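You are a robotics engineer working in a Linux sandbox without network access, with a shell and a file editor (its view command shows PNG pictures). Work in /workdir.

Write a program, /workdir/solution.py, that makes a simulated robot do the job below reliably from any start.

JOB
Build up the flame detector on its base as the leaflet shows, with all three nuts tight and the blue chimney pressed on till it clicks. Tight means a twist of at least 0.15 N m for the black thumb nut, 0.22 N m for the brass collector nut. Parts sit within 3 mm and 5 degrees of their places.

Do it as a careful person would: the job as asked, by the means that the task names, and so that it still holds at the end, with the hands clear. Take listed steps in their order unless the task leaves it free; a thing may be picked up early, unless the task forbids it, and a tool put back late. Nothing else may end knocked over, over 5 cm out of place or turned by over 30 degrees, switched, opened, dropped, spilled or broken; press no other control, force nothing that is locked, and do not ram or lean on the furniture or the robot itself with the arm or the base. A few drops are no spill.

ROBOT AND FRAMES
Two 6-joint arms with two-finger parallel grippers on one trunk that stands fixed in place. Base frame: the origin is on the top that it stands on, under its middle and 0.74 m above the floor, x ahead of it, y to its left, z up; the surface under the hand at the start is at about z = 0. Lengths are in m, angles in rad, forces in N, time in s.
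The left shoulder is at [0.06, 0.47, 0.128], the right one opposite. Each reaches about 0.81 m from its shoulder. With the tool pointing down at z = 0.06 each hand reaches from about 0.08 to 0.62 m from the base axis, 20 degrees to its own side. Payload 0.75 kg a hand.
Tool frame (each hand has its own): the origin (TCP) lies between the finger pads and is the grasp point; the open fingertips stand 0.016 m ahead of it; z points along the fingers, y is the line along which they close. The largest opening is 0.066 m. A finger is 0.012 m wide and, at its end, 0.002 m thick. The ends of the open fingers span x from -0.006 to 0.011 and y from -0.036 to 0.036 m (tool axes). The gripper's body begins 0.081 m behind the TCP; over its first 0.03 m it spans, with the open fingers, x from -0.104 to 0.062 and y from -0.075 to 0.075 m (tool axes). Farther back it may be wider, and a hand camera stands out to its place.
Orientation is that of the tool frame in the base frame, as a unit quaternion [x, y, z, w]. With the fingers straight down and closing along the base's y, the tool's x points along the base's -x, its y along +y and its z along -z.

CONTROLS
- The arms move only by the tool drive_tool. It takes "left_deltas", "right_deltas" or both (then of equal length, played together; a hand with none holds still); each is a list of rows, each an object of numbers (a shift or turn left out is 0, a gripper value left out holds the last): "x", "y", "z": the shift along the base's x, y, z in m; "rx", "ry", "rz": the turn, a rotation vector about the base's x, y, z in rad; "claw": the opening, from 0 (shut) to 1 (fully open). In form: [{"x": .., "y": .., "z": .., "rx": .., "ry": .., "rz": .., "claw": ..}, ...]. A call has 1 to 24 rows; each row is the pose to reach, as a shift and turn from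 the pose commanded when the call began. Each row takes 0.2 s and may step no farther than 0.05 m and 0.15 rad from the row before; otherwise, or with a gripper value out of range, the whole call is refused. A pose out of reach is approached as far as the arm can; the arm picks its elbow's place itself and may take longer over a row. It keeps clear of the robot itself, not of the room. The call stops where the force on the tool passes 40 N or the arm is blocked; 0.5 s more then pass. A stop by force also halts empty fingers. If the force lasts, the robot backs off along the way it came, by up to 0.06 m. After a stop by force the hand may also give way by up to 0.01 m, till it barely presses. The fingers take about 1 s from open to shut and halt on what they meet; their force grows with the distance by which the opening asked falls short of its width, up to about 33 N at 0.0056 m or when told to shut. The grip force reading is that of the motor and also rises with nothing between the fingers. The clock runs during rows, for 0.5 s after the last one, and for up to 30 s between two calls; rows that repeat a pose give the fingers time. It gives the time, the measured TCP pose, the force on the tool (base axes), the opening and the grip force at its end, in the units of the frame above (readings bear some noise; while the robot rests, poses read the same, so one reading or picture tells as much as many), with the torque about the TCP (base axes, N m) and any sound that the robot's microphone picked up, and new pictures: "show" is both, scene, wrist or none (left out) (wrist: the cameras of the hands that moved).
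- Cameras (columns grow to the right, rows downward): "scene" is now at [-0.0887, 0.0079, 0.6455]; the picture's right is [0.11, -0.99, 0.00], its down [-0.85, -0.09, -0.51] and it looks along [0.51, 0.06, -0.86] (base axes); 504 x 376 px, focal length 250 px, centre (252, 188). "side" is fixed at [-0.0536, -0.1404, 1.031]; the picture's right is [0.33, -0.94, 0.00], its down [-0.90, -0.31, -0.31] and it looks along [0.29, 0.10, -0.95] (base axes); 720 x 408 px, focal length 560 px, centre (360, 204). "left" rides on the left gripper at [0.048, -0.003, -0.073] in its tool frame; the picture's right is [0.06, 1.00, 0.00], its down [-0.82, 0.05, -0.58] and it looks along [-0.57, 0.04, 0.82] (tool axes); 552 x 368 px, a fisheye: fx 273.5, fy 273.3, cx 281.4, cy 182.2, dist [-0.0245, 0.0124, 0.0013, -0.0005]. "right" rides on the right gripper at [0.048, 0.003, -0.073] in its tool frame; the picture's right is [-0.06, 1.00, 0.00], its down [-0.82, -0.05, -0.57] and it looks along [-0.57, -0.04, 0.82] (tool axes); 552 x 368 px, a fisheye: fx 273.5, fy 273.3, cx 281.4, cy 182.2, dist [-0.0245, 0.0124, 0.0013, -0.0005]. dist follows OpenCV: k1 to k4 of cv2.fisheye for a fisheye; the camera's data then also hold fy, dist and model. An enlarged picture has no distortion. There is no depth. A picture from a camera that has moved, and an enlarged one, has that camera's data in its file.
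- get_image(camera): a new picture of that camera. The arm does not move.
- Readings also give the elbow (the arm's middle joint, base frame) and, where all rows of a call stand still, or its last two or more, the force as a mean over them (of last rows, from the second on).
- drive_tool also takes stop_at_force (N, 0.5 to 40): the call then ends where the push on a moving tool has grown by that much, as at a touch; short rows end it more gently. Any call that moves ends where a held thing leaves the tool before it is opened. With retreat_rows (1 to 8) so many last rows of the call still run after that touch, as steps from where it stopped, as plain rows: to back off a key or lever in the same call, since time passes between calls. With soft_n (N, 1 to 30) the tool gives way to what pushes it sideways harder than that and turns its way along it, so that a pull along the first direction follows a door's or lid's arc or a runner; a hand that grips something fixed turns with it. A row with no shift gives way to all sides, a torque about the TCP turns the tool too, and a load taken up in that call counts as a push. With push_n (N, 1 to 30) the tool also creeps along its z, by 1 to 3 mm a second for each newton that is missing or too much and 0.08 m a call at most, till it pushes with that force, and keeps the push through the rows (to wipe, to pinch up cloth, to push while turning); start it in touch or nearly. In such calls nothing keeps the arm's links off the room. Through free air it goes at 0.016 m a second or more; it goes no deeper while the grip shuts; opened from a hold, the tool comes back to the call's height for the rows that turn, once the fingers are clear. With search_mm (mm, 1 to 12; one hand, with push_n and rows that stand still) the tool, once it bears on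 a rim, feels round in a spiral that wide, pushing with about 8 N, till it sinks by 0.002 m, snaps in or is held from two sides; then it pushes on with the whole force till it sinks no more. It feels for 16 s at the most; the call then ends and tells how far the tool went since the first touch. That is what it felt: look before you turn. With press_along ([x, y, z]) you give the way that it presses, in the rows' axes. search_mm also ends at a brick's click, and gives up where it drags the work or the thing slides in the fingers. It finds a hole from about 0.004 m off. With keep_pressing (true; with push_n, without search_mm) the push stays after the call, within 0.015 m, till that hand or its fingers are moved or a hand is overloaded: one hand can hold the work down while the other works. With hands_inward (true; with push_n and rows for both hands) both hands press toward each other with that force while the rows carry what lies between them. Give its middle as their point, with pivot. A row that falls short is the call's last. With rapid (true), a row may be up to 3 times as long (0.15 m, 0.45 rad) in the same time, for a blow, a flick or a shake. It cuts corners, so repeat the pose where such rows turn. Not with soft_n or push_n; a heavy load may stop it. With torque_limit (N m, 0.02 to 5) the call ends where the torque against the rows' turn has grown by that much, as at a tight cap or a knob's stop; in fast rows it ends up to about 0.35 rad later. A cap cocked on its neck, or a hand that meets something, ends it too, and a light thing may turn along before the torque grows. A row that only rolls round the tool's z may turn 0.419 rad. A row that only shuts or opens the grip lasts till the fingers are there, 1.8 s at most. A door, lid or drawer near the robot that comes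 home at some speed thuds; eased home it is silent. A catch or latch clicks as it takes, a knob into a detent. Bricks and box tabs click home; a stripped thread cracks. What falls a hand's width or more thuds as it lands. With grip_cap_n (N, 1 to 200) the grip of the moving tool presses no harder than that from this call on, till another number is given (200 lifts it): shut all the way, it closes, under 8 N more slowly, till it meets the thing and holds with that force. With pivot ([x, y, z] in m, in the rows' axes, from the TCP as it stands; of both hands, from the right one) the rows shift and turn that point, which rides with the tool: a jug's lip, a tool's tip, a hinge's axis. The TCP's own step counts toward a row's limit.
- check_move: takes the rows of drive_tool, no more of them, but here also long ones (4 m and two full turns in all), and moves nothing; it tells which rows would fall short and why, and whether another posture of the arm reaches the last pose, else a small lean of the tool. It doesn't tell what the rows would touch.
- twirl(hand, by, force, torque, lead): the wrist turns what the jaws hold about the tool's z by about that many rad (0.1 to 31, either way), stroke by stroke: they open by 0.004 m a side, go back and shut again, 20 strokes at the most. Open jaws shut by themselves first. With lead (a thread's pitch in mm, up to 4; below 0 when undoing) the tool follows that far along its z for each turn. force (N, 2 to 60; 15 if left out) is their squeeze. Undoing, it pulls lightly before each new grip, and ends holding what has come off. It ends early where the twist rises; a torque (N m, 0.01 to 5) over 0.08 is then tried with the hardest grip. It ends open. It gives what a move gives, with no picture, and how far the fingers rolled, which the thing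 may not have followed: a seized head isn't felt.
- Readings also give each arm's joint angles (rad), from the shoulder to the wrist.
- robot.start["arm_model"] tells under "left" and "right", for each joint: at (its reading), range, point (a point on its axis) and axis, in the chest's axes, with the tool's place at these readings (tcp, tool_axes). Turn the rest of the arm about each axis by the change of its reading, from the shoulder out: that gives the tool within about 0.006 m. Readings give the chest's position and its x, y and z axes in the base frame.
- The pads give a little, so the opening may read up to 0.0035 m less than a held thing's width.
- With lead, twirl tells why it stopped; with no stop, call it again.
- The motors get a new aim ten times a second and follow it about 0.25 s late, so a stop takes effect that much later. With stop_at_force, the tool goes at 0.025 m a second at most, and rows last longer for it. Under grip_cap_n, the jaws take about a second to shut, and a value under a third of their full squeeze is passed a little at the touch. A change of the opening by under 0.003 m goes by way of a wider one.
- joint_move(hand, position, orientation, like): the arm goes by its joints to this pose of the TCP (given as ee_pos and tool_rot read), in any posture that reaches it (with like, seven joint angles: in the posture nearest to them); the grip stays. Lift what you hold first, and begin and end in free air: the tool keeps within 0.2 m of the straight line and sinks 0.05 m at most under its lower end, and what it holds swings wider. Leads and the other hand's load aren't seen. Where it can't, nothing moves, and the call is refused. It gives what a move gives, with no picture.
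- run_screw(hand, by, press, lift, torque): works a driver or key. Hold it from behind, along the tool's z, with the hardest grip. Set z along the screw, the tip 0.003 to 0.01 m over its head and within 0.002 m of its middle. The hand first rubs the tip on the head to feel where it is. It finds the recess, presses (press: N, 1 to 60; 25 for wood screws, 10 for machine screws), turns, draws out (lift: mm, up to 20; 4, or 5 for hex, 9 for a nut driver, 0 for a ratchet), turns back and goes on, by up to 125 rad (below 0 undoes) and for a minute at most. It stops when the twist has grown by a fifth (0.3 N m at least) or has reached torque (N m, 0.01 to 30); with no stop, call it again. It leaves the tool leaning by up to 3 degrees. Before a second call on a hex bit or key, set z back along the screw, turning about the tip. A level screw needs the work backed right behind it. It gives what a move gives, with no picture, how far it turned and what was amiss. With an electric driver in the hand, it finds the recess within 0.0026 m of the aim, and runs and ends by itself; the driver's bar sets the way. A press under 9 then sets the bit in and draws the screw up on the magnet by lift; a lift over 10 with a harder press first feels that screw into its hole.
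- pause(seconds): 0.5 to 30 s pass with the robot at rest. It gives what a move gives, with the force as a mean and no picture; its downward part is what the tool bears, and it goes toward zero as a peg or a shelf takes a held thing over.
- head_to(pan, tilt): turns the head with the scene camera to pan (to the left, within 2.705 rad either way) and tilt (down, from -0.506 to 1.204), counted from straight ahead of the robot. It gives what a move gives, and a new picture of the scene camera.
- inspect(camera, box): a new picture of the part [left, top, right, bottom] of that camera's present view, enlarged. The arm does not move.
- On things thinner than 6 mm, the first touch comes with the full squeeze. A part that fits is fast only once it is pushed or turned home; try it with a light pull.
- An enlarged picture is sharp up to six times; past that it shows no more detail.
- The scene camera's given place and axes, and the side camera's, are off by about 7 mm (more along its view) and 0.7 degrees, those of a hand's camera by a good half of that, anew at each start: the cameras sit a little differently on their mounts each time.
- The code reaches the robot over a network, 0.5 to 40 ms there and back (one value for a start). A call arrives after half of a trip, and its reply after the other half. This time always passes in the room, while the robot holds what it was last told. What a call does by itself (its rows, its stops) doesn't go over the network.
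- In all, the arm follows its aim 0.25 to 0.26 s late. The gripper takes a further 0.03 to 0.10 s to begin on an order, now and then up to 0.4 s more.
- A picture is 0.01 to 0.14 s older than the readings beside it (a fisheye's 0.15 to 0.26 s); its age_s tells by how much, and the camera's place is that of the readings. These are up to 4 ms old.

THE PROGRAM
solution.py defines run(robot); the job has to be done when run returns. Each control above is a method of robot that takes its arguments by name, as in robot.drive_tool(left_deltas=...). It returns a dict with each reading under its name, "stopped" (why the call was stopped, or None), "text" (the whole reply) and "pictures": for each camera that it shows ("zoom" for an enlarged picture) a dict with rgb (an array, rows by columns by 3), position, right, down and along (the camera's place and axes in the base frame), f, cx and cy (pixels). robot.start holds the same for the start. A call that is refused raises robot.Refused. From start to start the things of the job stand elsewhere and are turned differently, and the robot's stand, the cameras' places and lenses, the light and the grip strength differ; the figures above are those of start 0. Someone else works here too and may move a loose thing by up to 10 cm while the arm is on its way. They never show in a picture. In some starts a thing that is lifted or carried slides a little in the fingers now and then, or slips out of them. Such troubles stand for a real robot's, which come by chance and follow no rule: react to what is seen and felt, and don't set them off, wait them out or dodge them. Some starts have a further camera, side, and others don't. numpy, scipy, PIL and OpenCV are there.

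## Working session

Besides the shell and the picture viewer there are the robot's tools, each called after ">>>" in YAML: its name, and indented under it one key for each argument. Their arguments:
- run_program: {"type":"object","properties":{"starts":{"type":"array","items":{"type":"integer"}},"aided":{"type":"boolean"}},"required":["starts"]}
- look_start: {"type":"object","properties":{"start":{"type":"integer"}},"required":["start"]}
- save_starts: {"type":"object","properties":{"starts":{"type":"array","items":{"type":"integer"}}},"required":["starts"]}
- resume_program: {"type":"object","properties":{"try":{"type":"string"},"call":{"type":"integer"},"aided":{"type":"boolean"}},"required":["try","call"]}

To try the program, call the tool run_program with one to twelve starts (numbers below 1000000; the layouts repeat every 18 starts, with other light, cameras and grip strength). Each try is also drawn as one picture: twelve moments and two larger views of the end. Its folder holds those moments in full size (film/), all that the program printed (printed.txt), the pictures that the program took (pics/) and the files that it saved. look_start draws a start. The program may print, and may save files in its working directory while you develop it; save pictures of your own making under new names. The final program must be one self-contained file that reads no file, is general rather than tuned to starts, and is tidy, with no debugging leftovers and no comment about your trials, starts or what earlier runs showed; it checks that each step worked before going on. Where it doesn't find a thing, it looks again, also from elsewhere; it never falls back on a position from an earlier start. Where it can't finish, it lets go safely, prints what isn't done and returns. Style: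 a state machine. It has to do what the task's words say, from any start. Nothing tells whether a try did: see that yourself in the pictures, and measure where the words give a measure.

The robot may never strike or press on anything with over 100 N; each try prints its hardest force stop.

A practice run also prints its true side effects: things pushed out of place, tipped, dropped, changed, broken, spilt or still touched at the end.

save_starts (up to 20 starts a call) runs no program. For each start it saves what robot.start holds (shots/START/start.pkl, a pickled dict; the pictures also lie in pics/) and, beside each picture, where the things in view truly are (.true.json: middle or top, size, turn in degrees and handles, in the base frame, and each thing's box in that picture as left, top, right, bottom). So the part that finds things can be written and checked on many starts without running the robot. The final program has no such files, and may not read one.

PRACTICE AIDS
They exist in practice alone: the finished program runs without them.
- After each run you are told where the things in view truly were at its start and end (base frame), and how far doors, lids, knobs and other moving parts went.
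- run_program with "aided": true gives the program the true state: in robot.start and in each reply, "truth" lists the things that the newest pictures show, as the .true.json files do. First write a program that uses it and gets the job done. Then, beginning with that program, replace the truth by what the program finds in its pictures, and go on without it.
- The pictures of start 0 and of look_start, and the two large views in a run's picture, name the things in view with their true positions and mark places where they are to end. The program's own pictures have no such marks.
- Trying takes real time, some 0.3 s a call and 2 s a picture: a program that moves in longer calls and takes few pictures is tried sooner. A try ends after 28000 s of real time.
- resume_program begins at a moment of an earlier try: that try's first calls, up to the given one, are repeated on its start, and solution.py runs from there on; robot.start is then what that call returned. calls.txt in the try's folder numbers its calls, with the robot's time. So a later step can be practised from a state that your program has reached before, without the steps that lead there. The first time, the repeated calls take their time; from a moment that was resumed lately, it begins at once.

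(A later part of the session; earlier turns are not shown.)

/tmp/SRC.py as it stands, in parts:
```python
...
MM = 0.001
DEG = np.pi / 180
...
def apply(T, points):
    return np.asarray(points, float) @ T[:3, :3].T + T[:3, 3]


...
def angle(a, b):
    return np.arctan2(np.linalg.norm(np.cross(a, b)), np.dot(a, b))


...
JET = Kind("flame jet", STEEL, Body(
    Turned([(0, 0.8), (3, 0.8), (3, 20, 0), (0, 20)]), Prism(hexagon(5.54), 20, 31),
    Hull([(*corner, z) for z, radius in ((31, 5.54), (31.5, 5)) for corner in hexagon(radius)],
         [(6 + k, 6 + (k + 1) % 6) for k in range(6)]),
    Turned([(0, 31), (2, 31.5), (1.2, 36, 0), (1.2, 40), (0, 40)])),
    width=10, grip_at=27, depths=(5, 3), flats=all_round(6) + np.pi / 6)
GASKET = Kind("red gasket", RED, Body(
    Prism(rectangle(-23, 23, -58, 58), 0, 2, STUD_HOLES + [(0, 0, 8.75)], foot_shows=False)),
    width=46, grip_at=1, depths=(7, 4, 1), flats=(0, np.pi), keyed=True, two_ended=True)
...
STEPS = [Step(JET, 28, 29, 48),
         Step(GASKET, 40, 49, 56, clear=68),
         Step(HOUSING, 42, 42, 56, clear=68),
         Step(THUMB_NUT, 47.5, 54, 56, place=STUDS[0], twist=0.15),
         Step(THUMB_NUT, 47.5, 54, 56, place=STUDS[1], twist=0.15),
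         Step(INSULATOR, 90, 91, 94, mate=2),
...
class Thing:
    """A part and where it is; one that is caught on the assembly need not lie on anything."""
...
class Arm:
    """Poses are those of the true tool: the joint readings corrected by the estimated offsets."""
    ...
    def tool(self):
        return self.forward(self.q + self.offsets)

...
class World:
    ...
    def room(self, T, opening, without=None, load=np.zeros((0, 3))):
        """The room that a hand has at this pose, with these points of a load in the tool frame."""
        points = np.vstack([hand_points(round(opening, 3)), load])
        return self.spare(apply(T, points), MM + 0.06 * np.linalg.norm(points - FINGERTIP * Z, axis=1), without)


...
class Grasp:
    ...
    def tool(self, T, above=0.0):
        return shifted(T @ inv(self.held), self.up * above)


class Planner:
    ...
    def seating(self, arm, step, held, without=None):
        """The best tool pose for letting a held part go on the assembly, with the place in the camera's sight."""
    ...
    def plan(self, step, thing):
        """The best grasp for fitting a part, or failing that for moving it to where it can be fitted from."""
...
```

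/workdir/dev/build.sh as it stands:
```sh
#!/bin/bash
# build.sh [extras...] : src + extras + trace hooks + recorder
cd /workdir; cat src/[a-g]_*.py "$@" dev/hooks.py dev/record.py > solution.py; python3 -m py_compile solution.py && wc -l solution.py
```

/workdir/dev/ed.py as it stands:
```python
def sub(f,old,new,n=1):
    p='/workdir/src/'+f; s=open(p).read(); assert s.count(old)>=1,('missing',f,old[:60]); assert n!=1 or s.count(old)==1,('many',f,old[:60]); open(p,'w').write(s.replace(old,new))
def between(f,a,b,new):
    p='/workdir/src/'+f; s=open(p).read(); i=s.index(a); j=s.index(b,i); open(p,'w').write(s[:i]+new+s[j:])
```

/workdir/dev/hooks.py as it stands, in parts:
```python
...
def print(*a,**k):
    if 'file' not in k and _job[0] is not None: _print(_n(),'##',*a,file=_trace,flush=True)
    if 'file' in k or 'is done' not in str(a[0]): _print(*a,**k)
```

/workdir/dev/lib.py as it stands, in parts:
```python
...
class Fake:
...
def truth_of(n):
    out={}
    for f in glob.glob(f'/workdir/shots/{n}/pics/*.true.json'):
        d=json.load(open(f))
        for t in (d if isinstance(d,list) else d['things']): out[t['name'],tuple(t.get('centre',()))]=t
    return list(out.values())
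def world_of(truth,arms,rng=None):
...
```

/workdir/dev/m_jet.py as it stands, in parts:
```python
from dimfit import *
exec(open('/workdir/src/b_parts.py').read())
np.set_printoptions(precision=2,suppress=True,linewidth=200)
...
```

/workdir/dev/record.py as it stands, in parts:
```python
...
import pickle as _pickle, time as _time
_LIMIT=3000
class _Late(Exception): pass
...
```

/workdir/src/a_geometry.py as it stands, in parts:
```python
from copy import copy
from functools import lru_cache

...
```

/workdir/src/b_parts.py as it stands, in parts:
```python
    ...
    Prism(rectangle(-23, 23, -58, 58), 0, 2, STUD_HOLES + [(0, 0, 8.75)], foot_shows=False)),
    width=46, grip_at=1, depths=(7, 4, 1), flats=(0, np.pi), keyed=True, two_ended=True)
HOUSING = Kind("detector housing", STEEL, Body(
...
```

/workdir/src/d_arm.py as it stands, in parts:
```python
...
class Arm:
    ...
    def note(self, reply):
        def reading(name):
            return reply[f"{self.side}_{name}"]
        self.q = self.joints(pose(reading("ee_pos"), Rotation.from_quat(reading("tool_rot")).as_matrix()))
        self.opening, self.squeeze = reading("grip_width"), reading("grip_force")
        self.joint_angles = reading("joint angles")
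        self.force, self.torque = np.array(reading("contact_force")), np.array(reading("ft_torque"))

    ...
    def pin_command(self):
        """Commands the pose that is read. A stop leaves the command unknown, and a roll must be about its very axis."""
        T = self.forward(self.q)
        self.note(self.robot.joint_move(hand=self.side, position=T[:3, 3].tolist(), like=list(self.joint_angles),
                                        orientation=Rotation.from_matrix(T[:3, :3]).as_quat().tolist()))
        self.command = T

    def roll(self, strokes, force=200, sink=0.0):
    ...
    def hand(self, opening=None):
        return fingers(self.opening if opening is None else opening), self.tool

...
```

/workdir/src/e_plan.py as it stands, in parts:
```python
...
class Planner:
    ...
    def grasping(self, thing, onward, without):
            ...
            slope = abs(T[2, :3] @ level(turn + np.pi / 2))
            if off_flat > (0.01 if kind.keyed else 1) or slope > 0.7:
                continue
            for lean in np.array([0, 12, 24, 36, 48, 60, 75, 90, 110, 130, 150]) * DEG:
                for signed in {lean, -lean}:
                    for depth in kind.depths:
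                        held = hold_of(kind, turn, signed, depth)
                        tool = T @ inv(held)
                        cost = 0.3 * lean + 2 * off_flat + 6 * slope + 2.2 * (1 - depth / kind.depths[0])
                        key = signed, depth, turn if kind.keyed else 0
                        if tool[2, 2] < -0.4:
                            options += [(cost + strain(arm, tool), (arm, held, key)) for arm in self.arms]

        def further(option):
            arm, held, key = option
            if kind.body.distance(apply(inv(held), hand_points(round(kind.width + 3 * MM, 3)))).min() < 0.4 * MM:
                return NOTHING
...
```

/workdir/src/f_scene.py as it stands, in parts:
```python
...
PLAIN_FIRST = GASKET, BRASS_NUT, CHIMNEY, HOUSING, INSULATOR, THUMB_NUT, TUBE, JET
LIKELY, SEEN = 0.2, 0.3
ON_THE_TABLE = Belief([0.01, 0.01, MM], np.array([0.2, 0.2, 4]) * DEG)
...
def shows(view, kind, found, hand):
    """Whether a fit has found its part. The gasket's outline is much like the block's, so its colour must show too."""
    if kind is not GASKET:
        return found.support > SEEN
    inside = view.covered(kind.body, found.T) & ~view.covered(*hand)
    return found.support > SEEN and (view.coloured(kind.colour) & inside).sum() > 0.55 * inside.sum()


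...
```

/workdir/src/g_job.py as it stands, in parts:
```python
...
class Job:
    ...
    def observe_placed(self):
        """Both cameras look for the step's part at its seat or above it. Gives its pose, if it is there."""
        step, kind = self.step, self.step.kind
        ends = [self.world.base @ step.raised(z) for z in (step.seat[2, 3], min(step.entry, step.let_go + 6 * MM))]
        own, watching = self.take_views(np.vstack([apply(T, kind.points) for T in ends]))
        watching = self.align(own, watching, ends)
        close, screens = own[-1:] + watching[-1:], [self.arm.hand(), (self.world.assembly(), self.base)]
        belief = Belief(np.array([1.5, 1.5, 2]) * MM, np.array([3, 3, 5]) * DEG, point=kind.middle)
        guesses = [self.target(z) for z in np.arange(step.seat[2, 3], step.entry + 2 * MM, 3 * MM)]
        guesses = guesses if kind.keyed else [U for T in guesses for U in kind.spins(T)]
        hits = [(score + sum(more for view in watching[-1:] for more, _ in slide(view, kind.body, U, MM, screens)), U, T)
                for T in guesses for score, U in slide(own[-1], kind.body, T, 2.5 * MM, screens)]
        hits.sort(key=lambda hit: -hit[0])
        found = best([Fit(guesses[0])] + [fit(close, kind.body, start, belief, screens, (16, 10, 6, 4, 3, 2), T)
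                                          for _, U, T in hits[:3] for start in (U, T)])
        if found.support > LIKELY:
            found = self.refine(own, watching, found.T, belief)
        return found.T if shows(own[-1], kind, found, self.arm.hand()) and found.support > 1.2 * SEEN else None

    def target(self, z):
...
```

```bash
cd /workdir && for r in 011_start0 011_start1 011_start3 011_start5 011_start13; do echo $r; python3 dev/t_obs.py $r 2>&1 | grep -v " held " | cut -c1-170 | head -24; done
```

```text
011_start0
011_start0 73 placed lame jet 0.65 0.83 turn 1.3 link [-2.9 -4.4 -6.5] 0.69 0.49 [ 0.2  0.4 27.6] tilt 0.5 err [0.3 0.3 0. ] 0 cpu 2.6
011_start0 124 placed d gasket 0.68 0.72 turn 0.8 link [-2.3 -5.5 -5.2] 0.67 0.80 [ 0.1 -0.6 40.5] tilt 0.4 err [0.1 0.4 0.5] 0 cpu 1.2
011_start0 150 placed  housing 0.65 0.81 turn 0.6 link [-0.9 -4.8 -6.9] 0.68 0.71 [ 0.7 -0.5 42.2] tilt 1.0 err [2.3 0.5 0.2] 0 cpu 1.5
011_start0 184 placed humb nut 0.54 0.70 turn 0.7 link [ 0.1  4.  -3.2] 0.57 0.57 [  7.8 -48.2  53.5] tilt 0.7 err [-0.3 -0.2 -0.5] 0 cpu 2.7
011_start0 190 placed humb nut 0.60 0.65 turn 0.7 link [-0.7 -3.7 -3.3] 0.56 0.64 [  7.9 -48.4  54.1] tilt 0.7 err [-0.3 -0.4  0.1] 0 cpu 3.0
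011_start0 212 placed humb nut 0.57 0.62 turn 0.6 link [-2.4 -4.9 -6.9] 0.57 0.63 [  7.8 -48.4  53.8] tilt 0.3 err [-0.2 -0.5 -0.2] 0 cpu 3.1
011_start0 217 placed humb nut 0.58 0.63 turn 0.9 link [-2.6 -4.  -6.5] 0.54 0.63 [  8.  -48.6  54. ] tilt 0.7 err [-0.  -0.8  0. ] 0 cpu 2.8
011_start0 234 placed humb nut 0.52 0.68 turn 1.2 link [ -0.4   1.5 -10.2] 0.57 0.60 [  8.5 -48.4  53.5] tilt 0.9 err [-0.4 -0.5 -0.5] 0 cpu 2.8
011_start0 239 placed humb nut 0.59 0.64 turn 0.6 link [-3.8 -7.  -5.9] 0.58 0.59 [  8.4 -48.8  53.7] tilt 0.7 err [-0.6 -0.8 -0.3] 0 cpu 2.8
011_start0 258 placed humb nut 0.52 0.68 turn 1.2 link [-2.7 -1.9 -8.9] 0.57 0.63 [  8.1 -48.1  53.7] tilt 0.6 err [-0.9 -0.2 -0.3] 0 cpu 2.9
011_start0 263 placed humb nut 0.56 0.65 turn 0.8 link [-3.4 -4.5 -7. ] 0.55 0.63 [  8.1 -48.1  53.8] tilt 0.7 err [-1.  -0.2 -0.2] 0 cpu 2.7
011_start0 323 placed humb nut 0.46 0.59 turn 1.0 link [-3.6 -5.  -7.3] 0.51 0.66 [  9.1 -48.2  47.9] tilt 0.6 err [ 1.5  0.6 -0.1] 0 cpu 2.8
011_start0 328 placed humb nut 0.48 0.56 turn 0.9 link [-3.2 -4.7 -6.9] 0.47 0.62 [  8.9 -48.4  48.5] tilt 0.6 err [1.3 0.3 0.5] 0 cpu 2.9
011_start0 387 placed humb nut 0.50 0.58 turn 0.4 link [-3.7 -7.6 -6.6] 0.50 0.62 [  9.1 -48.2  48.1] tilt 0.2 err [1.5 0.5 0.1] 0 cpu 2.9
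011_start0 404 setback the hand's camera does not find the assembly [np.float64(0.53), np.float64(0.29)]
011_start0 409 setback the hand's camera does not find the assembly [np.float64(0.55), np.float64(0.15)]
Traceback (most recent call last):
  File "/workdir/dev/t_obs.py", line 19, in <module>
    if j.held is not None: j.observe_held(); T=j.arm.tool@j.held
                           ~~~~~~~~~~~~~~^^
  File "SRC", line 2042, in observe_held
    own, watching = self.take_views(np.vstack([apply(T, kind.points), self.target(step.entry - 4 * MM)[:3, 3]]))
                    ~~~~~~~~~~~~~~~^^^^^^^^^^^^^^^^^^^^^^^^^^^^^^^^^^^^^^^^^^^^^^^^^^^^^^^^^^^^^^^^^^^^^^^^^^^^^
  File "SRC", line 1992, in take_views
011_start1
011_start1 66 placed lame jet 0.57 0.76 turn 0.7 link [-2.1  2.2 -6.3] 0.65 0.49 [-0.2 -0.3 28. ] tilt 0.3 err [-0.2 -0.2  0.4] 0 cpu 1.6
011_start1 92 placed d gasket 0.49 0.73 turn 1.0 link [-0.6  5.3 -5.4] 0.55 0.77 [ 0.1  0.4 40. ] tilt 1.0 err [ 0.1  0.4 -0. ] 0 cpu 1.0
011_start1 95 placed d gasket 0.60 0.73 turn 1.4 link [-3.5 -1.2 -0.1] 0.62 0.78 [-0.4 -0.  40.4] tilt 0.7 err [-0.4 -0.   0.4] 0 cpu 1.0
011_start1 114 placed d gasket 0.56 0.74 turn 0.3 link [-2.3  0.9 -4.9] 0.62 0.82 [ 0.1  0.1 40.3] tilt 0.5 err [0.1 0.1 0.3] 0 cpu 1.0
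011_start1 114 placed d gasket 0.58 0.73 turn 0.7 link [-2.5  3.2 -3.3] 0.61 0.81 [ 0.1  0.1 40.3] tilt 0.4 err [0.1 0.1 0.3] 0 cpu 1.0
011_start1 135 placed  housing 0.65 0.84 turn 0.7 link [-2.2  1.5 -3.5] 0.71 0.35 NONE
011_start1 165 placed  housing 0.64 0.82 turn 0.7 link [-2.7  1.4 -3.1] 0.71 0.34 NONE
011_start1 191 placed  housing 0.66 0.82 turn 0.7 link [-2.4  1.6 -3.2] 0.71 0.35 NONE
011_start1 219 placed  housing 0.65 0.84 turn 0.4 link [-2.8  1.  -3.3] 0.71 0.35 NONE
011_start1 233 placed d gasket 0.58 0.69 turn 1.5 link [-3.6  1.  -3.4] 0.57 0.69 [-0.8  0.  40.6] tilt 1.3 err [-0.8  0.   0.6] 0 cpu 1.0
011_start1 236 placed d gasket 0.59 0.73 turn 1.3 link [-3.9 -0.2  0.3] 0.61 0.68 [-0.5  0.1 39.9] tilt 1.1 err [-0.5  0.2 -0.1] 0 cpu 1.0
011_start1 255 placed d gasket 0.56 0.75 turn 0.4 link [-2.4  0.5 -4.4] 0.63 0.81 [ 0.1  0.1 40.3] tilt 0.5 err [0.1 0.1 0.3] 0 cpu 1.5
011_start1 255 placed d gasket 0.59 0.73 turn 0.6 link [-2.7  2.5 -3. ] 0.61 0.81 [ 0.1  0.1 40.2] tilt 0.3 err [0.1 0.1 0.2] 0 cpu 1.1
011_start1 258 placed  housing 0.65 0.83 turn 0.6 link [-1.9  1.8 -4.3] 0.71 0.35 NONE
011_start1 286 placed  housing 0.67 0.82 turn 0.8 link [-2.6  1.  -2.9] 0.71 0.35 NONE
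011_start1 315 placed  housing 0.65 0.84 turn 0.6 link [-2.4  0.6 -2.9] 0.70 0.35 NONE
011_start1 341 placed  housing 0.65 0.83 turn 0.5 link [-2.2  1.7 -3.3] 0.70 0.34 NONE
011_start1 367 placed  housing 0.66 0.82 turn 0.8 link [-2.   0.9 -2.9] 0.71 0.34 NONE
011_start1 380 placed d gasket 0.55 0.69 turn 0.5 link [-3.2  2.3 -4.7] 0.60 0.81 [ 0.2  0.  40. ] tilt 0.3 err [0.2 0.  0. ] 0 cpu 1.0
011_start1 399 placed d gasket 0.58 0.75 turn 0.5 link [-3.2  2.5 -2.5] 0.62 0.81 [ 0.1  0.1 40.1] tilt 0.2 err [0.1 0.1 0.1] 0 cpu 1.0
011_start1 399 placed d gasket 0.58 0.74 turn 0.6 link [-3.2  3.4 -2.1] 0.61 0.81 [ 0.1  0.1 40.1] tilt 0.3 err [0.1 0.1 0.1] 0 cpu 1.1
011_start1 402 placed  housing 0.65 0.84 turn 0.7 link [-2.2  1.6 -4.2] 0.71 0.35 NONE
011_start1 425 placed  housing 0.66 0.83 turn 0.8 link [-2.5  1.7 -3.3] 0.72 0.34 NONE
011_start1 451 placed  housing 0.66 0.83 turn 0.6 link [-2.6  1.4 -3.4] 0.72 0.35 NONE
011_start3
011_start3 66 placed lame jet 0.61 0.80 turn 0.6 link [-3.3 -1.5 -2.2] 0.67 0.50 [ 0.1  0.1 27.9] tilt 0.7 err [-0.   0.4  0.3] 0 cpu 2.0
011_start3 96 placed d gasket 0.60 0.71 turn 0.2 link [-3.8 -4.9 -1.5] 0.62 0.77 [ 0.5 -0.2 40. ] tilt 0.6 err [-0.5 -0.2  0. ] 0 cpu 1.2
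011_start3 99 placed d gasket 0.60 0.70 turn 0.3 link [-3.8 -4.2 -0.8] 0.60 0.66 [ 0.4 -0.1 39.9] tilt 2.7 err [-0.6 -0.1 -0.1] 0 cpu 1.0
011_start3 118 placed d gasket 0.66 0.79 turn 0.2 link [-2.8 -3.2  0.6] 0.65 0.80 [ 0.4 -0.1 40.4] tilt 0.1 err [-0.6 -0.1  0.4] 0 cpu 1.2
011_start3 118 placed d gasket 0.54 0.77 turn 0.5 link [-1.7  1.2 -0.6] 0.62 0.78 [ 0.4 -0.1 40.1] tilt 0.5 err [-0.6 -0.1  0.1] 0 cpu 1.0
011_start3 146 placed  housing 0.64 0.78 turn 0.5 link [-3.9 -5.  -1. ] 0.67 0.64 [ 0.9 -0.6 43.1] tilt 0.6 err [ 1.8 -0.8  1.1] 0 cpu 1.5
011_start3 180 placed humb nut 0.53 0.62 turn 0.2 link [-1.5  2.2 -5.5] 0.55 0.59 [  7.8 -48.7  53.8] tilt 0.5 err [-0.3 -0.7 -0.2] 0 cpu 2.7
011_start3 186 placed humb nut 0.52 0.63 turn 1.3 link [-1.8  1.2 -0.4] 0.58 0.58 [  8.  -48.5  54. ] tilt 0.4 err [-0.2 -0.5  0. ] 0 cpu 2.9
011_start3 212 placed humb nut 0.46 0.54 turn 1.0 link [-1.5  7.5 -7.4] 0.51 0.50 [  8.2 -49.   53.4] tilt 0.2 err [ 0.2 -1.1 -0.6] 0 cpu 3.0
011_start3 217 placed humb nut 0.51 0.61 turn 1.0 link [-2.4  4.  -3.7] 0.50 0.53 [  8.2 -48.8  54.4] tilt 0.4 err [ 0.3 -1.   0.4] 0 cpu 2.8
011_start3 248 placed humb nut 0.49 0.59 turn 0.4 link [-3.5 -1.  -3.6] 0.52 0.59 [  8.  -49.1  53.1] tilt 0.1 err [-0.6 -1.4 -0.9] 0 cpu 4.1
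011_start3 253 placed humb nut 0.50 0.60 turn 1.4 link [-2.6  3.6 -3.5] 0.49 0.47 [  7.1 -48.8  54.4] tilt 2.7 err [-1.2 -1.2  0.4] 0 cpu 3.7
011_start3 273 placed humb nut 0.48 0.60 turn 0.8 link [-3.5  0.5 -3.6] 0.52 0.59 [  7.7 -48.5  54.2] tilt 0.6 err [-0.7 -0.   1.2] 0 cpu 3.4
011_start3 280 placed humb nut 0.57 0.60 turn 0.6 link [-2.3  0.2 -1.9] 0.55 0.55 [  8.1 -48.4  52.9] tilt 0.4 err [-0.3  0.1 -0.1] 0 cpu 2.6
011_start3 335 placed humb nut 0.55 0.60 turn 0.4 link [-3.1  0.1 -5.8] 0.55 0.54 [  7.6 -48.9  47.7] tilt 0.7 err [ 0.3 -0.3 -0.3] 0 cpu 2.6
011_start3 372 placed humb nut 0.52 0.54 turn 1.0 link [-4.1  0.2 -6. ] 0.50 0.63 [ 7.6 47.7 54.4] tilt 1.2 err [-0.3 -0.3  0.4] 0 cpu 3.3
011_start3 379 placed humb nut 0.49 0.64 turn 0.6 link [-1.6 -2.7 -0.4] 0.49 0.54 [ 7.  48.8 55.1] tilt 0.6 err [-1.   0.9  1.1] 0 cpu 2.7
011_start3 400 placed humb nut 0.51 0.60 turn 0.9 link [-2.8 -4.7 -3.8] 0.54 0.59 [ 7.3 48.  55. ] tilt 0.2 err [-0.7  0.2  1. ] 0 cpu 3.1
011_start3 405 placed humb nut 0.49 0.64 turn 0.4 link [-3.4 -3.6 -3.5] 0.50 0.57 [ 7.1 48.7 54.7] tilt 1.0 err [-1.   0.9  0.7] 0 cpu 3.4
011_start3 464 placed humb nut 0.53 0.57 turn 0.9 link [-3.6 -3.7 -4. ] 0.50 0.60 [ 8.3 48.1 49.3] tilt 0.7 err [0.5 0.4 1.3] 0 cpu 3.0
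011_start3 469 placed humb nut 0.50 0.64 turn 0.1 link [-3.8 -3.9 -4. ] 0.47 0.57 [ 7.2 48.3 48.9] tilt 1.3 err [-0.8  0.6  0.9] 0 cpu 2.8
011_start3 484 placed humb nut 0.51 0.60 turn 1.5 link [-3.7 -5.8 -4.1] 0.53 0.57 [ 8.  48.3 48.8] tilt 0.6 err [-0.7  0.6  0.8] 0 cpu 3.4
011_start3 489 placed humb nut 0.54 0.67 turn 0.3 link [-4.2 -4.2 -3.7] 0.51 0.60 [ 7.2 48.4 48.8] tilt 1.0 err [-1.7  0.6  0.7] 0 cpu 3.3
011_start5
011_start5 67 placed lame jet 0.55 0.71 turn 0.6 link [-4.6  0.3 -4. ] 0.62 0.51 [ 0.1 -0.2 27.8] tilt 0.1 err [ 0.1 -0.2  0.2] 0 cpu 2.2
011_start5 94 placed d gasket 0.54 0.72 turn 0.3 link [-5.5 -1.8 -3.3] 0.61 0.78 [ 0.4  0.2 40.1] tilt 0.7 err [0.4 0.2 0.1] 0 cpu 1.6
011_start5 123 placed  housing 0.51 0.82 turn 0.9 link [-3.9 -2.6 -2.6] 0.61 0.62 [ 1.1  0.1 42.6] tilt 0.5 err [ 2.3 -0.   0.6] 0 cpu 1.4
011_start5 159 placed humb nut 0.54 0.54 turn 0.3 link [ 1.2  2.6 -3.6] 0.54 0.49 [  7.8 -48.3  53.7] tilt 0.8 err [-0.2 -0.3 -0.3] 0 cpu 2.9
011_start5 164 placed humb nut 0.53 0.52 turn 0.3 link [ 0.8  3.2 -3.5] 0.53 0.54 [  8.2 -48.3  53.7] tilt 0.8 err [-0.  -0.3 -0.3] 0 cpu 2.6
011_start5 228 placed humb nut 0.54 0.54 turn 0.7 link [ 1.4  3.3 -5.2] 0.54 0.57 [  8.  -48.9  48.1] tilt 0.4 err [ 0.1 -0.   0.1] 0 cpu 2.6
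011_start5 263 placed humb nut 0.48 0.52 turn 0.7 link [ 1.2  0.7 -4.8] 0.52 0.63 [ 7.6 48.  54.2] tilt 0.7 err [-0.6  0.8  0.2] 0 cpu 4.8
011_start5 268 placed humb nut 0.54 0.56 turn 0.7 link [ 0.4  3.9 -4.4] 0.51 0.55 [ 7.8 48.  54.1] tilt 0.9 err [-0.5  0.8  0.1] 0 cpu 3.2
011_start5 322 placed humb nut 0.55 0.54 turn 0.6 link [ 0.7  3.7 -4.6] 0.52 0.57 [ 7.8 48.  48.1] tilt 0.6 err [ 0.6 -0.2  0.1] 0 cpu 3.3
011_start5 355 placed nsulator 0.54 0.60 turn 0.4 link [ 0.7  3.  -4.2] 0.53 0.63 [ 0.3  0.5 90.2] tilt 0.7 err [ 0.3 -0.6  0.2] 0 cpu 3.4
011_start5 391 placed tor tube 0.55 0.64 turn 0.5 link [-3.4 -0.  -3. ] 0.57 0.59 [ 0.5  0.5 64.3] tilt 0.5 err [ 0.5 -0.2  1.1] 0 cpu 5.0
011_start5 426 placed nsulator 0.54 0.59 turn 1.0 link [-0.9  3.1 -4.3] 0.51 0.59 [  0.1   0.6 104. ] tilt 0.6 err [ 0.1 -0.4  0. ] 0 cpu 6.0
011_start5 466 placed ctor nut 0.59 0.63 turn 1.1 link [-0.3  2.5 -4.8] 0.48 0.60 [ 0.7  0.7 90.8] tilt 0.4 err [0.7 0.6 0.8] 0 cpu 5.2
011_start5 472 placed ctor nut 0.59 0.63 turn 1.0 link [-0.5  2.9 -5.5] 0.52 0.65 [ 0.6  0.6 90.6] tilt 0.1 err [0.6 0.5 0.6] 0 cpu 4.8
011_start5 495 placed ctor nut 0.60 0.58 turn 1.1 link [-0.4  3.1 -4.5] 0.49 0.66 [ 0.8  0.4 86.2] tilt 0.4 err [-0.1 -0.8  0.2] 0 cpu 4.8
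011_start5 501 placed ctor nut 0.58 0.58 turn 1.0 link [-0.1  3.6 -4. ] 0.52 0.63 [ 0.6  0.4 86.1] tilt 0.2 err [-0.3 -0.7  0.1] 0 cpu 5.6
011_start5 527 placed ctor nut 0.57 0.65 turn 1.1 link [ 0.3  3.5 -4. ] 0.55 0.63 [ 0.6  0.5 85.9] tilt 0.2 err [-0.3 -0.6 -0.1] 0 cpu 5.6
011_start5 562 placed  chimney 0.58 0.58 turn 0.1 link [ 0.2  2.9 -4.7] 0.56 0.66 [  0.6   0.2 120. ] tilt 0.3 err [-0.4 -0.9  0. ] 0 cpu 6.9
011_start13
011_start13 72 placed lame jet 0.59 0.75 turn 2.4 link [-6.5 -2.8 -5.1] 0.67 0.49 [ 0.4  0.1 27.7] tilt 0.2 err [0.4 0.1 0.1] 0 cpu 3.2
011_start13 126 placed d gasket 0.65 0.70 turn 1.7 link [-6.8 -4.  -4.2] 0.65 0.83 [ 0.   0.9 40.5] tilt 0.4 err [ 0.  -0.1  0.5] 0 cpu 1.8
011_start13 129 placed d gasket 0.59 0.70 turn 1.4 link [-6.  -3.7 -4.2] 0.62 0.80 [-0.2  0.4 40.6] tilt 0.2 err [-0.2 -0.6  0.6] 0 cpu 1.7
011_start13 146 placed d gasket 0.58 0.75 turn 1.8 link [-5.7 -2.8 -1.4] 0.66 0.83 [-0.1  0.6 40.6] tilt 0.2 err [-0.1 -0.4  0.6] 0 cpu 1.7
011_start13 169 placed d gasket 0.64 0.74 turn 1.7 link [-4.7 -3.7 -1.6] 0.66 0.83 [-0.1  0.6 40.6] tilt 0.2 err [-0.1 -0.4  0.6] 0 cpu 1.8
011_start13 207 placed d gasket 0.65 0.75 turn 1.5 link [-5.2 -3.6 -0. ] 0.67 0.83 [-0.1  0.6 40.6] tilt 0.2 err [-0.1 -0.4  0.6] 0 cpu 1.7
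011_start13 229 placed d gasket 0.58 0.75 turn 1.7 link [-5.3 -2.4 -1.1] 0.66 0.83 [-0.1  0.6 40.6] tilt 0.2 err [-0.1 -0.4  0.6] 0 cpu 1.8
011_start13 251 placed d gasket 0.65 0.75 turn 1.6 link [-5.6 -3.6 -0.6] 0.67 0.83 [-0.1  0.6 40.6] tilt 0.2 err [-0.1 -0.4  0.6] 0 cpu 1.7
011_start13 289 placed d gasket 0.57 0.75 turn 1.8 link [-5.5 -2.8 -1.7] 0.66 0.83 [-0.1  0.6 40.6] tilt 0.2 err [-0.1 -0.4  0.6] 0 cpu 1.7
011_start13 312 placed d gasket 0.64 0.73 turn 1.5 link [-5.  -3.4 -1.5] 0.65 0.83 [-0.1  0.6 40.6] tilt 0.2 err [-0.1 -0.4  0.6] 0 cpu 1.8
011_start13 333 placed d gasket 0.64 0.73 turn 1.6 link [-5.6 -3.1 -0.9] 0.66 0.82 [-0.1  0.6 40.5] tilt 0.2 err [-0.1 -0.4  0.5] 0 cpu 1.7
011_start13 371 placed d gasket 0.57 0.75 turn 1.6 link [-5.1 -3.  -1. ] 0.66 0.83 [-0.1  0.6 40.6] tilt 0.2 err [-0.1 -0.4  0.6] 0 cpu 1.9
011_start13 394 placed d gasket 0.58 0.75 turn 1.8 link [-5.8 -2.5 -1.2] 0.66 0.83 [-0.1  0.6 40.6] tilt 0.2 err [-0.1 -0.4  0.6] 0 cpu 1.8
011_start13 421 placed d gasket 0.58 0.74 turn 1.8 link [-5.  -2.6 -2.6] 0.66 0.83 [-0.1  0.6 40.6] tilt 0.2 err [-0.1 -0.4  0.6] 0 cpu 1.9
011_start13 459 placed d gasket 0.58 0.72 turn 1.5 link [-5.  -2.7 -0.8] 0.65 0.83 [-0.1  0.6 40.6] tilt 0.2 err [-0.1 -0.4  0.6] 0 cpu 1.7
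011_start13 482 placed d gasket 0.57 0.74 turn 1.8 link [-5.3 -3.2 -2.2] 0.66 0.83 [-0.1  0.6 40.6] tilt 0.2 err [-0.1 -0.4  0.6] 0 cpu 1.9
```

```bash
cd /workdir && python3 - <<'E'
exec(open('dev/ed.py').read())
sub('g_job.py','''        return found.T if shows(own[-1], kind, found, self.arm.hand()) and found.support > 1.2 * SEEN else None
''','''        there = found.support > (SURE if kind.keyed else 1.2 * SEEN) and shows(own[-1], kind, found, self.arm.hand())
        return found.T if there else None
''')
sub('f_scene.py','LIKELY, SEEN = 0.2, 0.3','LIKELY, SEEN, SURE = 0.2, 0.3, 0.5')
sub('d_arm.py','''        self.note(self.robot.joint_move(hand=self.side, position=T[:3, 3].tolist(), like=list(self.joint_angles),
                                        orientation=Rotation.from_matrix(T[:3, :3]).as_quat().tolist()))
        self.command = T
''','''        with suppress(self.robot.Refused):
            self.note(self.robot.joint_move(hand=self.side, position=T[:3, 3].tolist(), like=list(self.joint_angles),
                                            orientation=Rotation.from_matrix(T[:3, :3]).as_quat().tolist()))
            self.command = T
''')
sub('a_geometry.py','from copy import copy\n','''"""Builds up the flame detector on its base, in the order of the leaflet.

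The head's camera finds the base and the loose parts by fitting models of them to the edges in its pictures. For each
step one hand takes the part, while both hands' cameras guide it to its place and then check how it sits. Nuts are
turned down stroke by stroke until their twist is felt, and the chimney is pressed until it clicks. The state machine
is the class Job, at the end.
"""

from contextlib import suppress
from copy import copy
''')
E
sed -i 's/^_LIMIT=3000/_LIMIT=4500/' dev/record.py; cat dev/t_plan.py | head -30; bash dev/build.sh
```

```text
exec(open('/workdir/dev/lib.py').read())
for n in map(int,sys.argv[1:]):
    r=Fake(n); arms=[Arm(r,s) for s in('left','right')]; w=world_of(truth_of(n),arms,np.random.default_rng(n)); P=Planner(w,arms)
    print('layout',n,'base',w.base[:2,3]/MM,len(w.loose))
    for step in STEPS:
        t0=time.process_time()
        plans=[(*P.plan(step,t),t) for t in w.loose if t.kind is step.kind]
        if not plans: print('   ',step.kind.name,'not in truth'); w.fitted.append(Thing(step.kind,step.seat)); continue
        c,g,t=min(plans,key=lambda p:p[0]); t1=time.process_time()
        s='%-20s at %s tilt %3.0f cost %.1f'%(step.kind.name,(t.middle/MM).round().astype(int),angle(t.T[:3,2],Z)/DEG,c)
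        if g:
            sc,T=P.seating(g.arm,step,g.held,t)
            s+=' %s lean %.0f toollean %.0f open %.0f seat %.1f'%(g.arm.side[0],angle(g.held[:3,2],-Z)/DEG,angle(g.tool(t.T)[:3,2],-Z)/DEG,g.opening/MM,sc)
            vc,v=P.viewpoint([g.arm],t.middle,0.04+min(t.kind.radius,0.035)); s+=' view %.1f'%vc
        w.loose.remove(t)
        if step.twist or step.clicks:
            tc,(a,T,span)=P.turning(step); s+=' turn %.1f %s %.0f'%(tc,a.side[0],span/DEG)
        print('   ',s,'cpu %.1f %.1f'%(t1-t0,time.process_time()-t1))
        w.fitted.append(Thing(step.kind,step.seat))
2251 solution.py
```

```bash
cd /workdir && cat > dev/t_plan.py <<'E'
exec(open('/workdir/dev/lib.py').read())
for n in map(int,sys.argv[1:]):
    r=Fake(n); arms=[Arm(r,s) for s in('left','right')]; w=world_of(truth_of(n),arms,np.random.default_rng(n)); P=Planner(w,arms)
    print('layout',n,'base',w.base[:2,3]/MM,len(w.loose))
    for step in STEPS:
        plans=[(*P.plan(step,t),t) for t in w.loose if t.kind is step.kind]
        if not plans: print('   ',step.kind.name,'not in truth'); w.fitted.append(Thing(step.kind,step.seat)); continue
        c,g,t=min(plans,key=lambda p:p[0])
        s='%-9s %s tilt %3.0f cost %.1f'%(step.kind.name[-9:],(t.middle/MM).round().astype(int),angle(t.T[:3,2],Z)/DEG,c)
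        if g:
            sc,T=P.seating(g.arm,step,g.held,t)
            s+=' %s lean %.0f toollean %.0f z %.0f seat %.1f'%(g.arm.side[0],angle(g.held[:3,2],-Z)/DEG,angle(g.tool(t.T)[:3,2],-Z)/DEG,apply(g.held,t.kind.waist)[2]/MM,sc)
        w.loose.remove(t)
        if c>3 or step.kind is GASKET or abs(angle(t.T[:3,2],Z))>0.2: print('   ',s)
        w.fitted.append(Thing(step.kind,step.seat))
E
python3 dev/t_plan.py 0 1 3 4 6 7 12 13
```

```text
layout 0 base [255.  60.] 10
    ed gasket [223 352  19] tilt   0 cost 1.7 l lean 0 toollean 0 z 12 seat 0.2
    thumb nut [ 155 -337    7] tilt   0 cost 4.0 r lean 24 toollean 24 z 12 seat 3.2
    insulator [ 348 -128   11] tilt  40 cost 4.0 r lean 24 toollean 18 z 13 seat 0.8
layout 1 base [255. -40.] 10
    ed gasket [219 250  19] tilt   0 cost 1.8 l lean 0 toollean 0 z 12 seat 0.3
    r housing [355 296  33] tilt  19 cost 0.7 l lean 12 toollean 7 z 8 seat 0.3
layout 3 base [205.  10.] 10
    ed gasket [174 313  19] tilt   0 cost 1.7 l lean 0 toollean 0 z 12 seat 0.2
layout 4 base [255.  60.] 10
    ed gasket [224 348  19] tilt   0 cost 1.7 l lean 0 toollean 0 z 12 seat 0.2
    thumb nut [ 349 -320   11] tilt  90 cost 10.8 r lean 90 toollean 0 z 12 seat inf
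layout 6 base [255.  10.] 10
    ed gasket [221 304  19] tilt   0 cost 1.7 l lean 0 toollean 0 z 12 seat 0.2
    insulator [ 173 -204   12] tilt  44 cost 3.0 r lean 12 toollean 32 z 13 seat 0.1
    ector nut [ 328 -369   22] tilt  18 cost 1.5 r lean 0 toollean 18 z 9 seat 1.3
    e chimney [ 240 -389   11] tilt  95 cost 6.9 r lean 60 toollean 35 z 12 seat 3.4
layout 7 base [255.  60.] 10
    ed gasket [234 357  19] tilt   0 cost 1.8 l lean 0 toollean 0 z 12 seat 0.2
    thumb nut [ 367 -199    7] tilt   0 cost 4.0 r lean 24 toollean 24 z 12 seat 3.2
    ctor tube [ 163 -133   12] tilt 101 cost 10.1 r lean 75 toollean 26 z 12 seat 5.3
    insulator [ 348 -241   11] tilt  39 cost 3.9 r lean 36 toollean 10 z 13 seat 1.4
layout 12 base [255.  60.] 10
    ed gasket [234 358  19] tilt   0 cost 1.7 l lean 0 toollean 0 z 12 seat 0.2
    thumb nut [ 364 -111    7] tilt   0 cost 4.1 r lean 24 toollean 24 z 12 seat 3.2
layout 13 base [255.  60.] 10
    ed gasket [237 367  19] tilt   0 cost 1.8 l lean 0 toollean 0 z 12 seat 0.2
    thumb nut [304 -63  11] tilt  90 cost 12.5 r lean 75 toollean 21 z 12 seat inf
    ector nut [ 356 -211   22] tilt  20 cost 2.0 r lean 12 toollean 8 z 9 seat 1.8
```

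```bash
cd /workdir && cat > /tmp/t.py <<'E'
exec(open('/workdir/dev/lib.py').read())
for n in (0,1,3):
    r=Fake(n); arms=[Arm(r,s) for s in('left','right')]; w=world_of(truth_of(n),arms,np.random.default_rng(n)); P=Planner(w,arms)
    w.fitted.append(Thing(JET,STEPS[0].seat)); t=[t for t in w.loose if t.kind is GASKET][0]
    for d in (7,6,5,4):
        GASKET.depths=np.array([d])*MM
        c,g=P.plan(STEPS[1],t); print(n,d,round(c,2),'room',w.room(g.tool(t.T),g.opening,t)/MM,'seat',P.seating(g.arm,STEPS[1],g.held,t)[0])
E
python3 /tmp/t.py; grep -h "in hand" runs/01[01]_*/trace.txt | grep "w 4[45]" | cut -c1-120
```

```text
0 7 3.69 room -0.9908520788848179 seat 1.4174154786010653
0 6 2.5 room 0.009147921115179505 seat 0.9087578964553147
0 5 1.53 room 1.0091479211151804 seat 0.49769750193070234
0 4 0.8 room 2.009147921115181 seat 0.21163710740609015
1 7 3.69 room -0.9908520788848179 seat 1.4350979028424085
1 6 2.51 room 0.009147921115179505 seat 0.9427001238469401
1 5 1.56 room 1.0091479211151804 seat 0.548058688550148
1 4 0.85 room 2.009147921115181 seat 0.2785776282989122
3 7 3.67 room -0.9908520788848179 seat 1.4112445947026173
3 6 2.47 room 0.009147921115179505 seat 0.9025870125568667
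3 5 1.5 room 1.0091479211151804 seat 0.4915266180322543
3 4 0.78 room 2.009147921115181 seat 0.2054662235076421
104 in hand 0.82 held [ 2.6  0.1 13.4] axis [ 0.2 -0.2] change [-1.3  0.1 -1.6] [-0.2 -0.1  0.2] w 44.8
82 in hand 0.83 held [ 0.7 -0.  13.9] axis [0.  0.2] change [ 0.1 -0.  -0.9] [ 0.2 -0.3 -0.1] w 44.9
106 in hand 0.84 held [ 1.8 -0.  15. ] axis [-0.   0.1] change [-0.9 -0.  -1.6] [ 0.1 -0.3 -0. ] w 44.6
76 in hand 0.76 held [ 0.9  0.1 15.1] axis [ 0.3 -0.1] change [-0.9  0.1 -0.4] [-0.1 -0.2 -0.1] w 44.5
77 in hand 0.82 held [ 2.1  0.  14.4] axis [-0. -0.] change [ 0.7  0.  -0.8] [-0.   0.1 -0.2] w 45.0
81 in hand 0.76 held [ 1.9  0.1 13.9] axis [-0.5 -0.5] change [-0.1  0.1  0. ] [-0.5  0.1  0.1] w 44.8
105 in hand 0.75 held [ 2.6  0.1 15.6] axis [-0.6 -0.5] change [ 0.9  0.1 -0. ] [-0.5  0.5 -0. ] w 45.4
75 in hand 0.80 held [ 1.3  0.2 15.4] axis [ 0.1 -0.1] change [-0.5  0.2  0.1] [-0.1 -0.   0.4] w 45.1
77 in hand 0.77 held [ 0.8  0.1 14.7] axis [-0.1 -0.1] change [-1.   0.1 -0.8] [-0.1 -0.3  0.1] w 44.9
```

```bash
cd /workdir && python3 - <<'E'
exec(open('dev/ed.py').read())
sub('b_parts.py' if 'depths=(7, 4, 1)' in open('src/b_parts.py').read() else 'a_geometry.py','depths=(7, 4, 1)','depths=(6, 1)')
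sub('e_plan.py','2.2 * (1 - depth / kind.depths[0])','1.5 * (kind.depths[0] / depth - 1)')
E
python3 dev/t_plan.py 0 1 3 | grep gask; bash dev/build.sh
```

```text
    ed gasket [223 352  19] tilt   0 cost 2.5 l lean 0 toollean 0 z 10 seat 0.9
    ed gasket [219 250  19] tilt   0 cost 2.5 l lean 0 toollean 0 z 10 seat 0.9
    ed gasket [174 313  19] tilt   0 cost 2.5 l lean 0 toollean 0 z 10 seat 0.9
2251 solution.py
```

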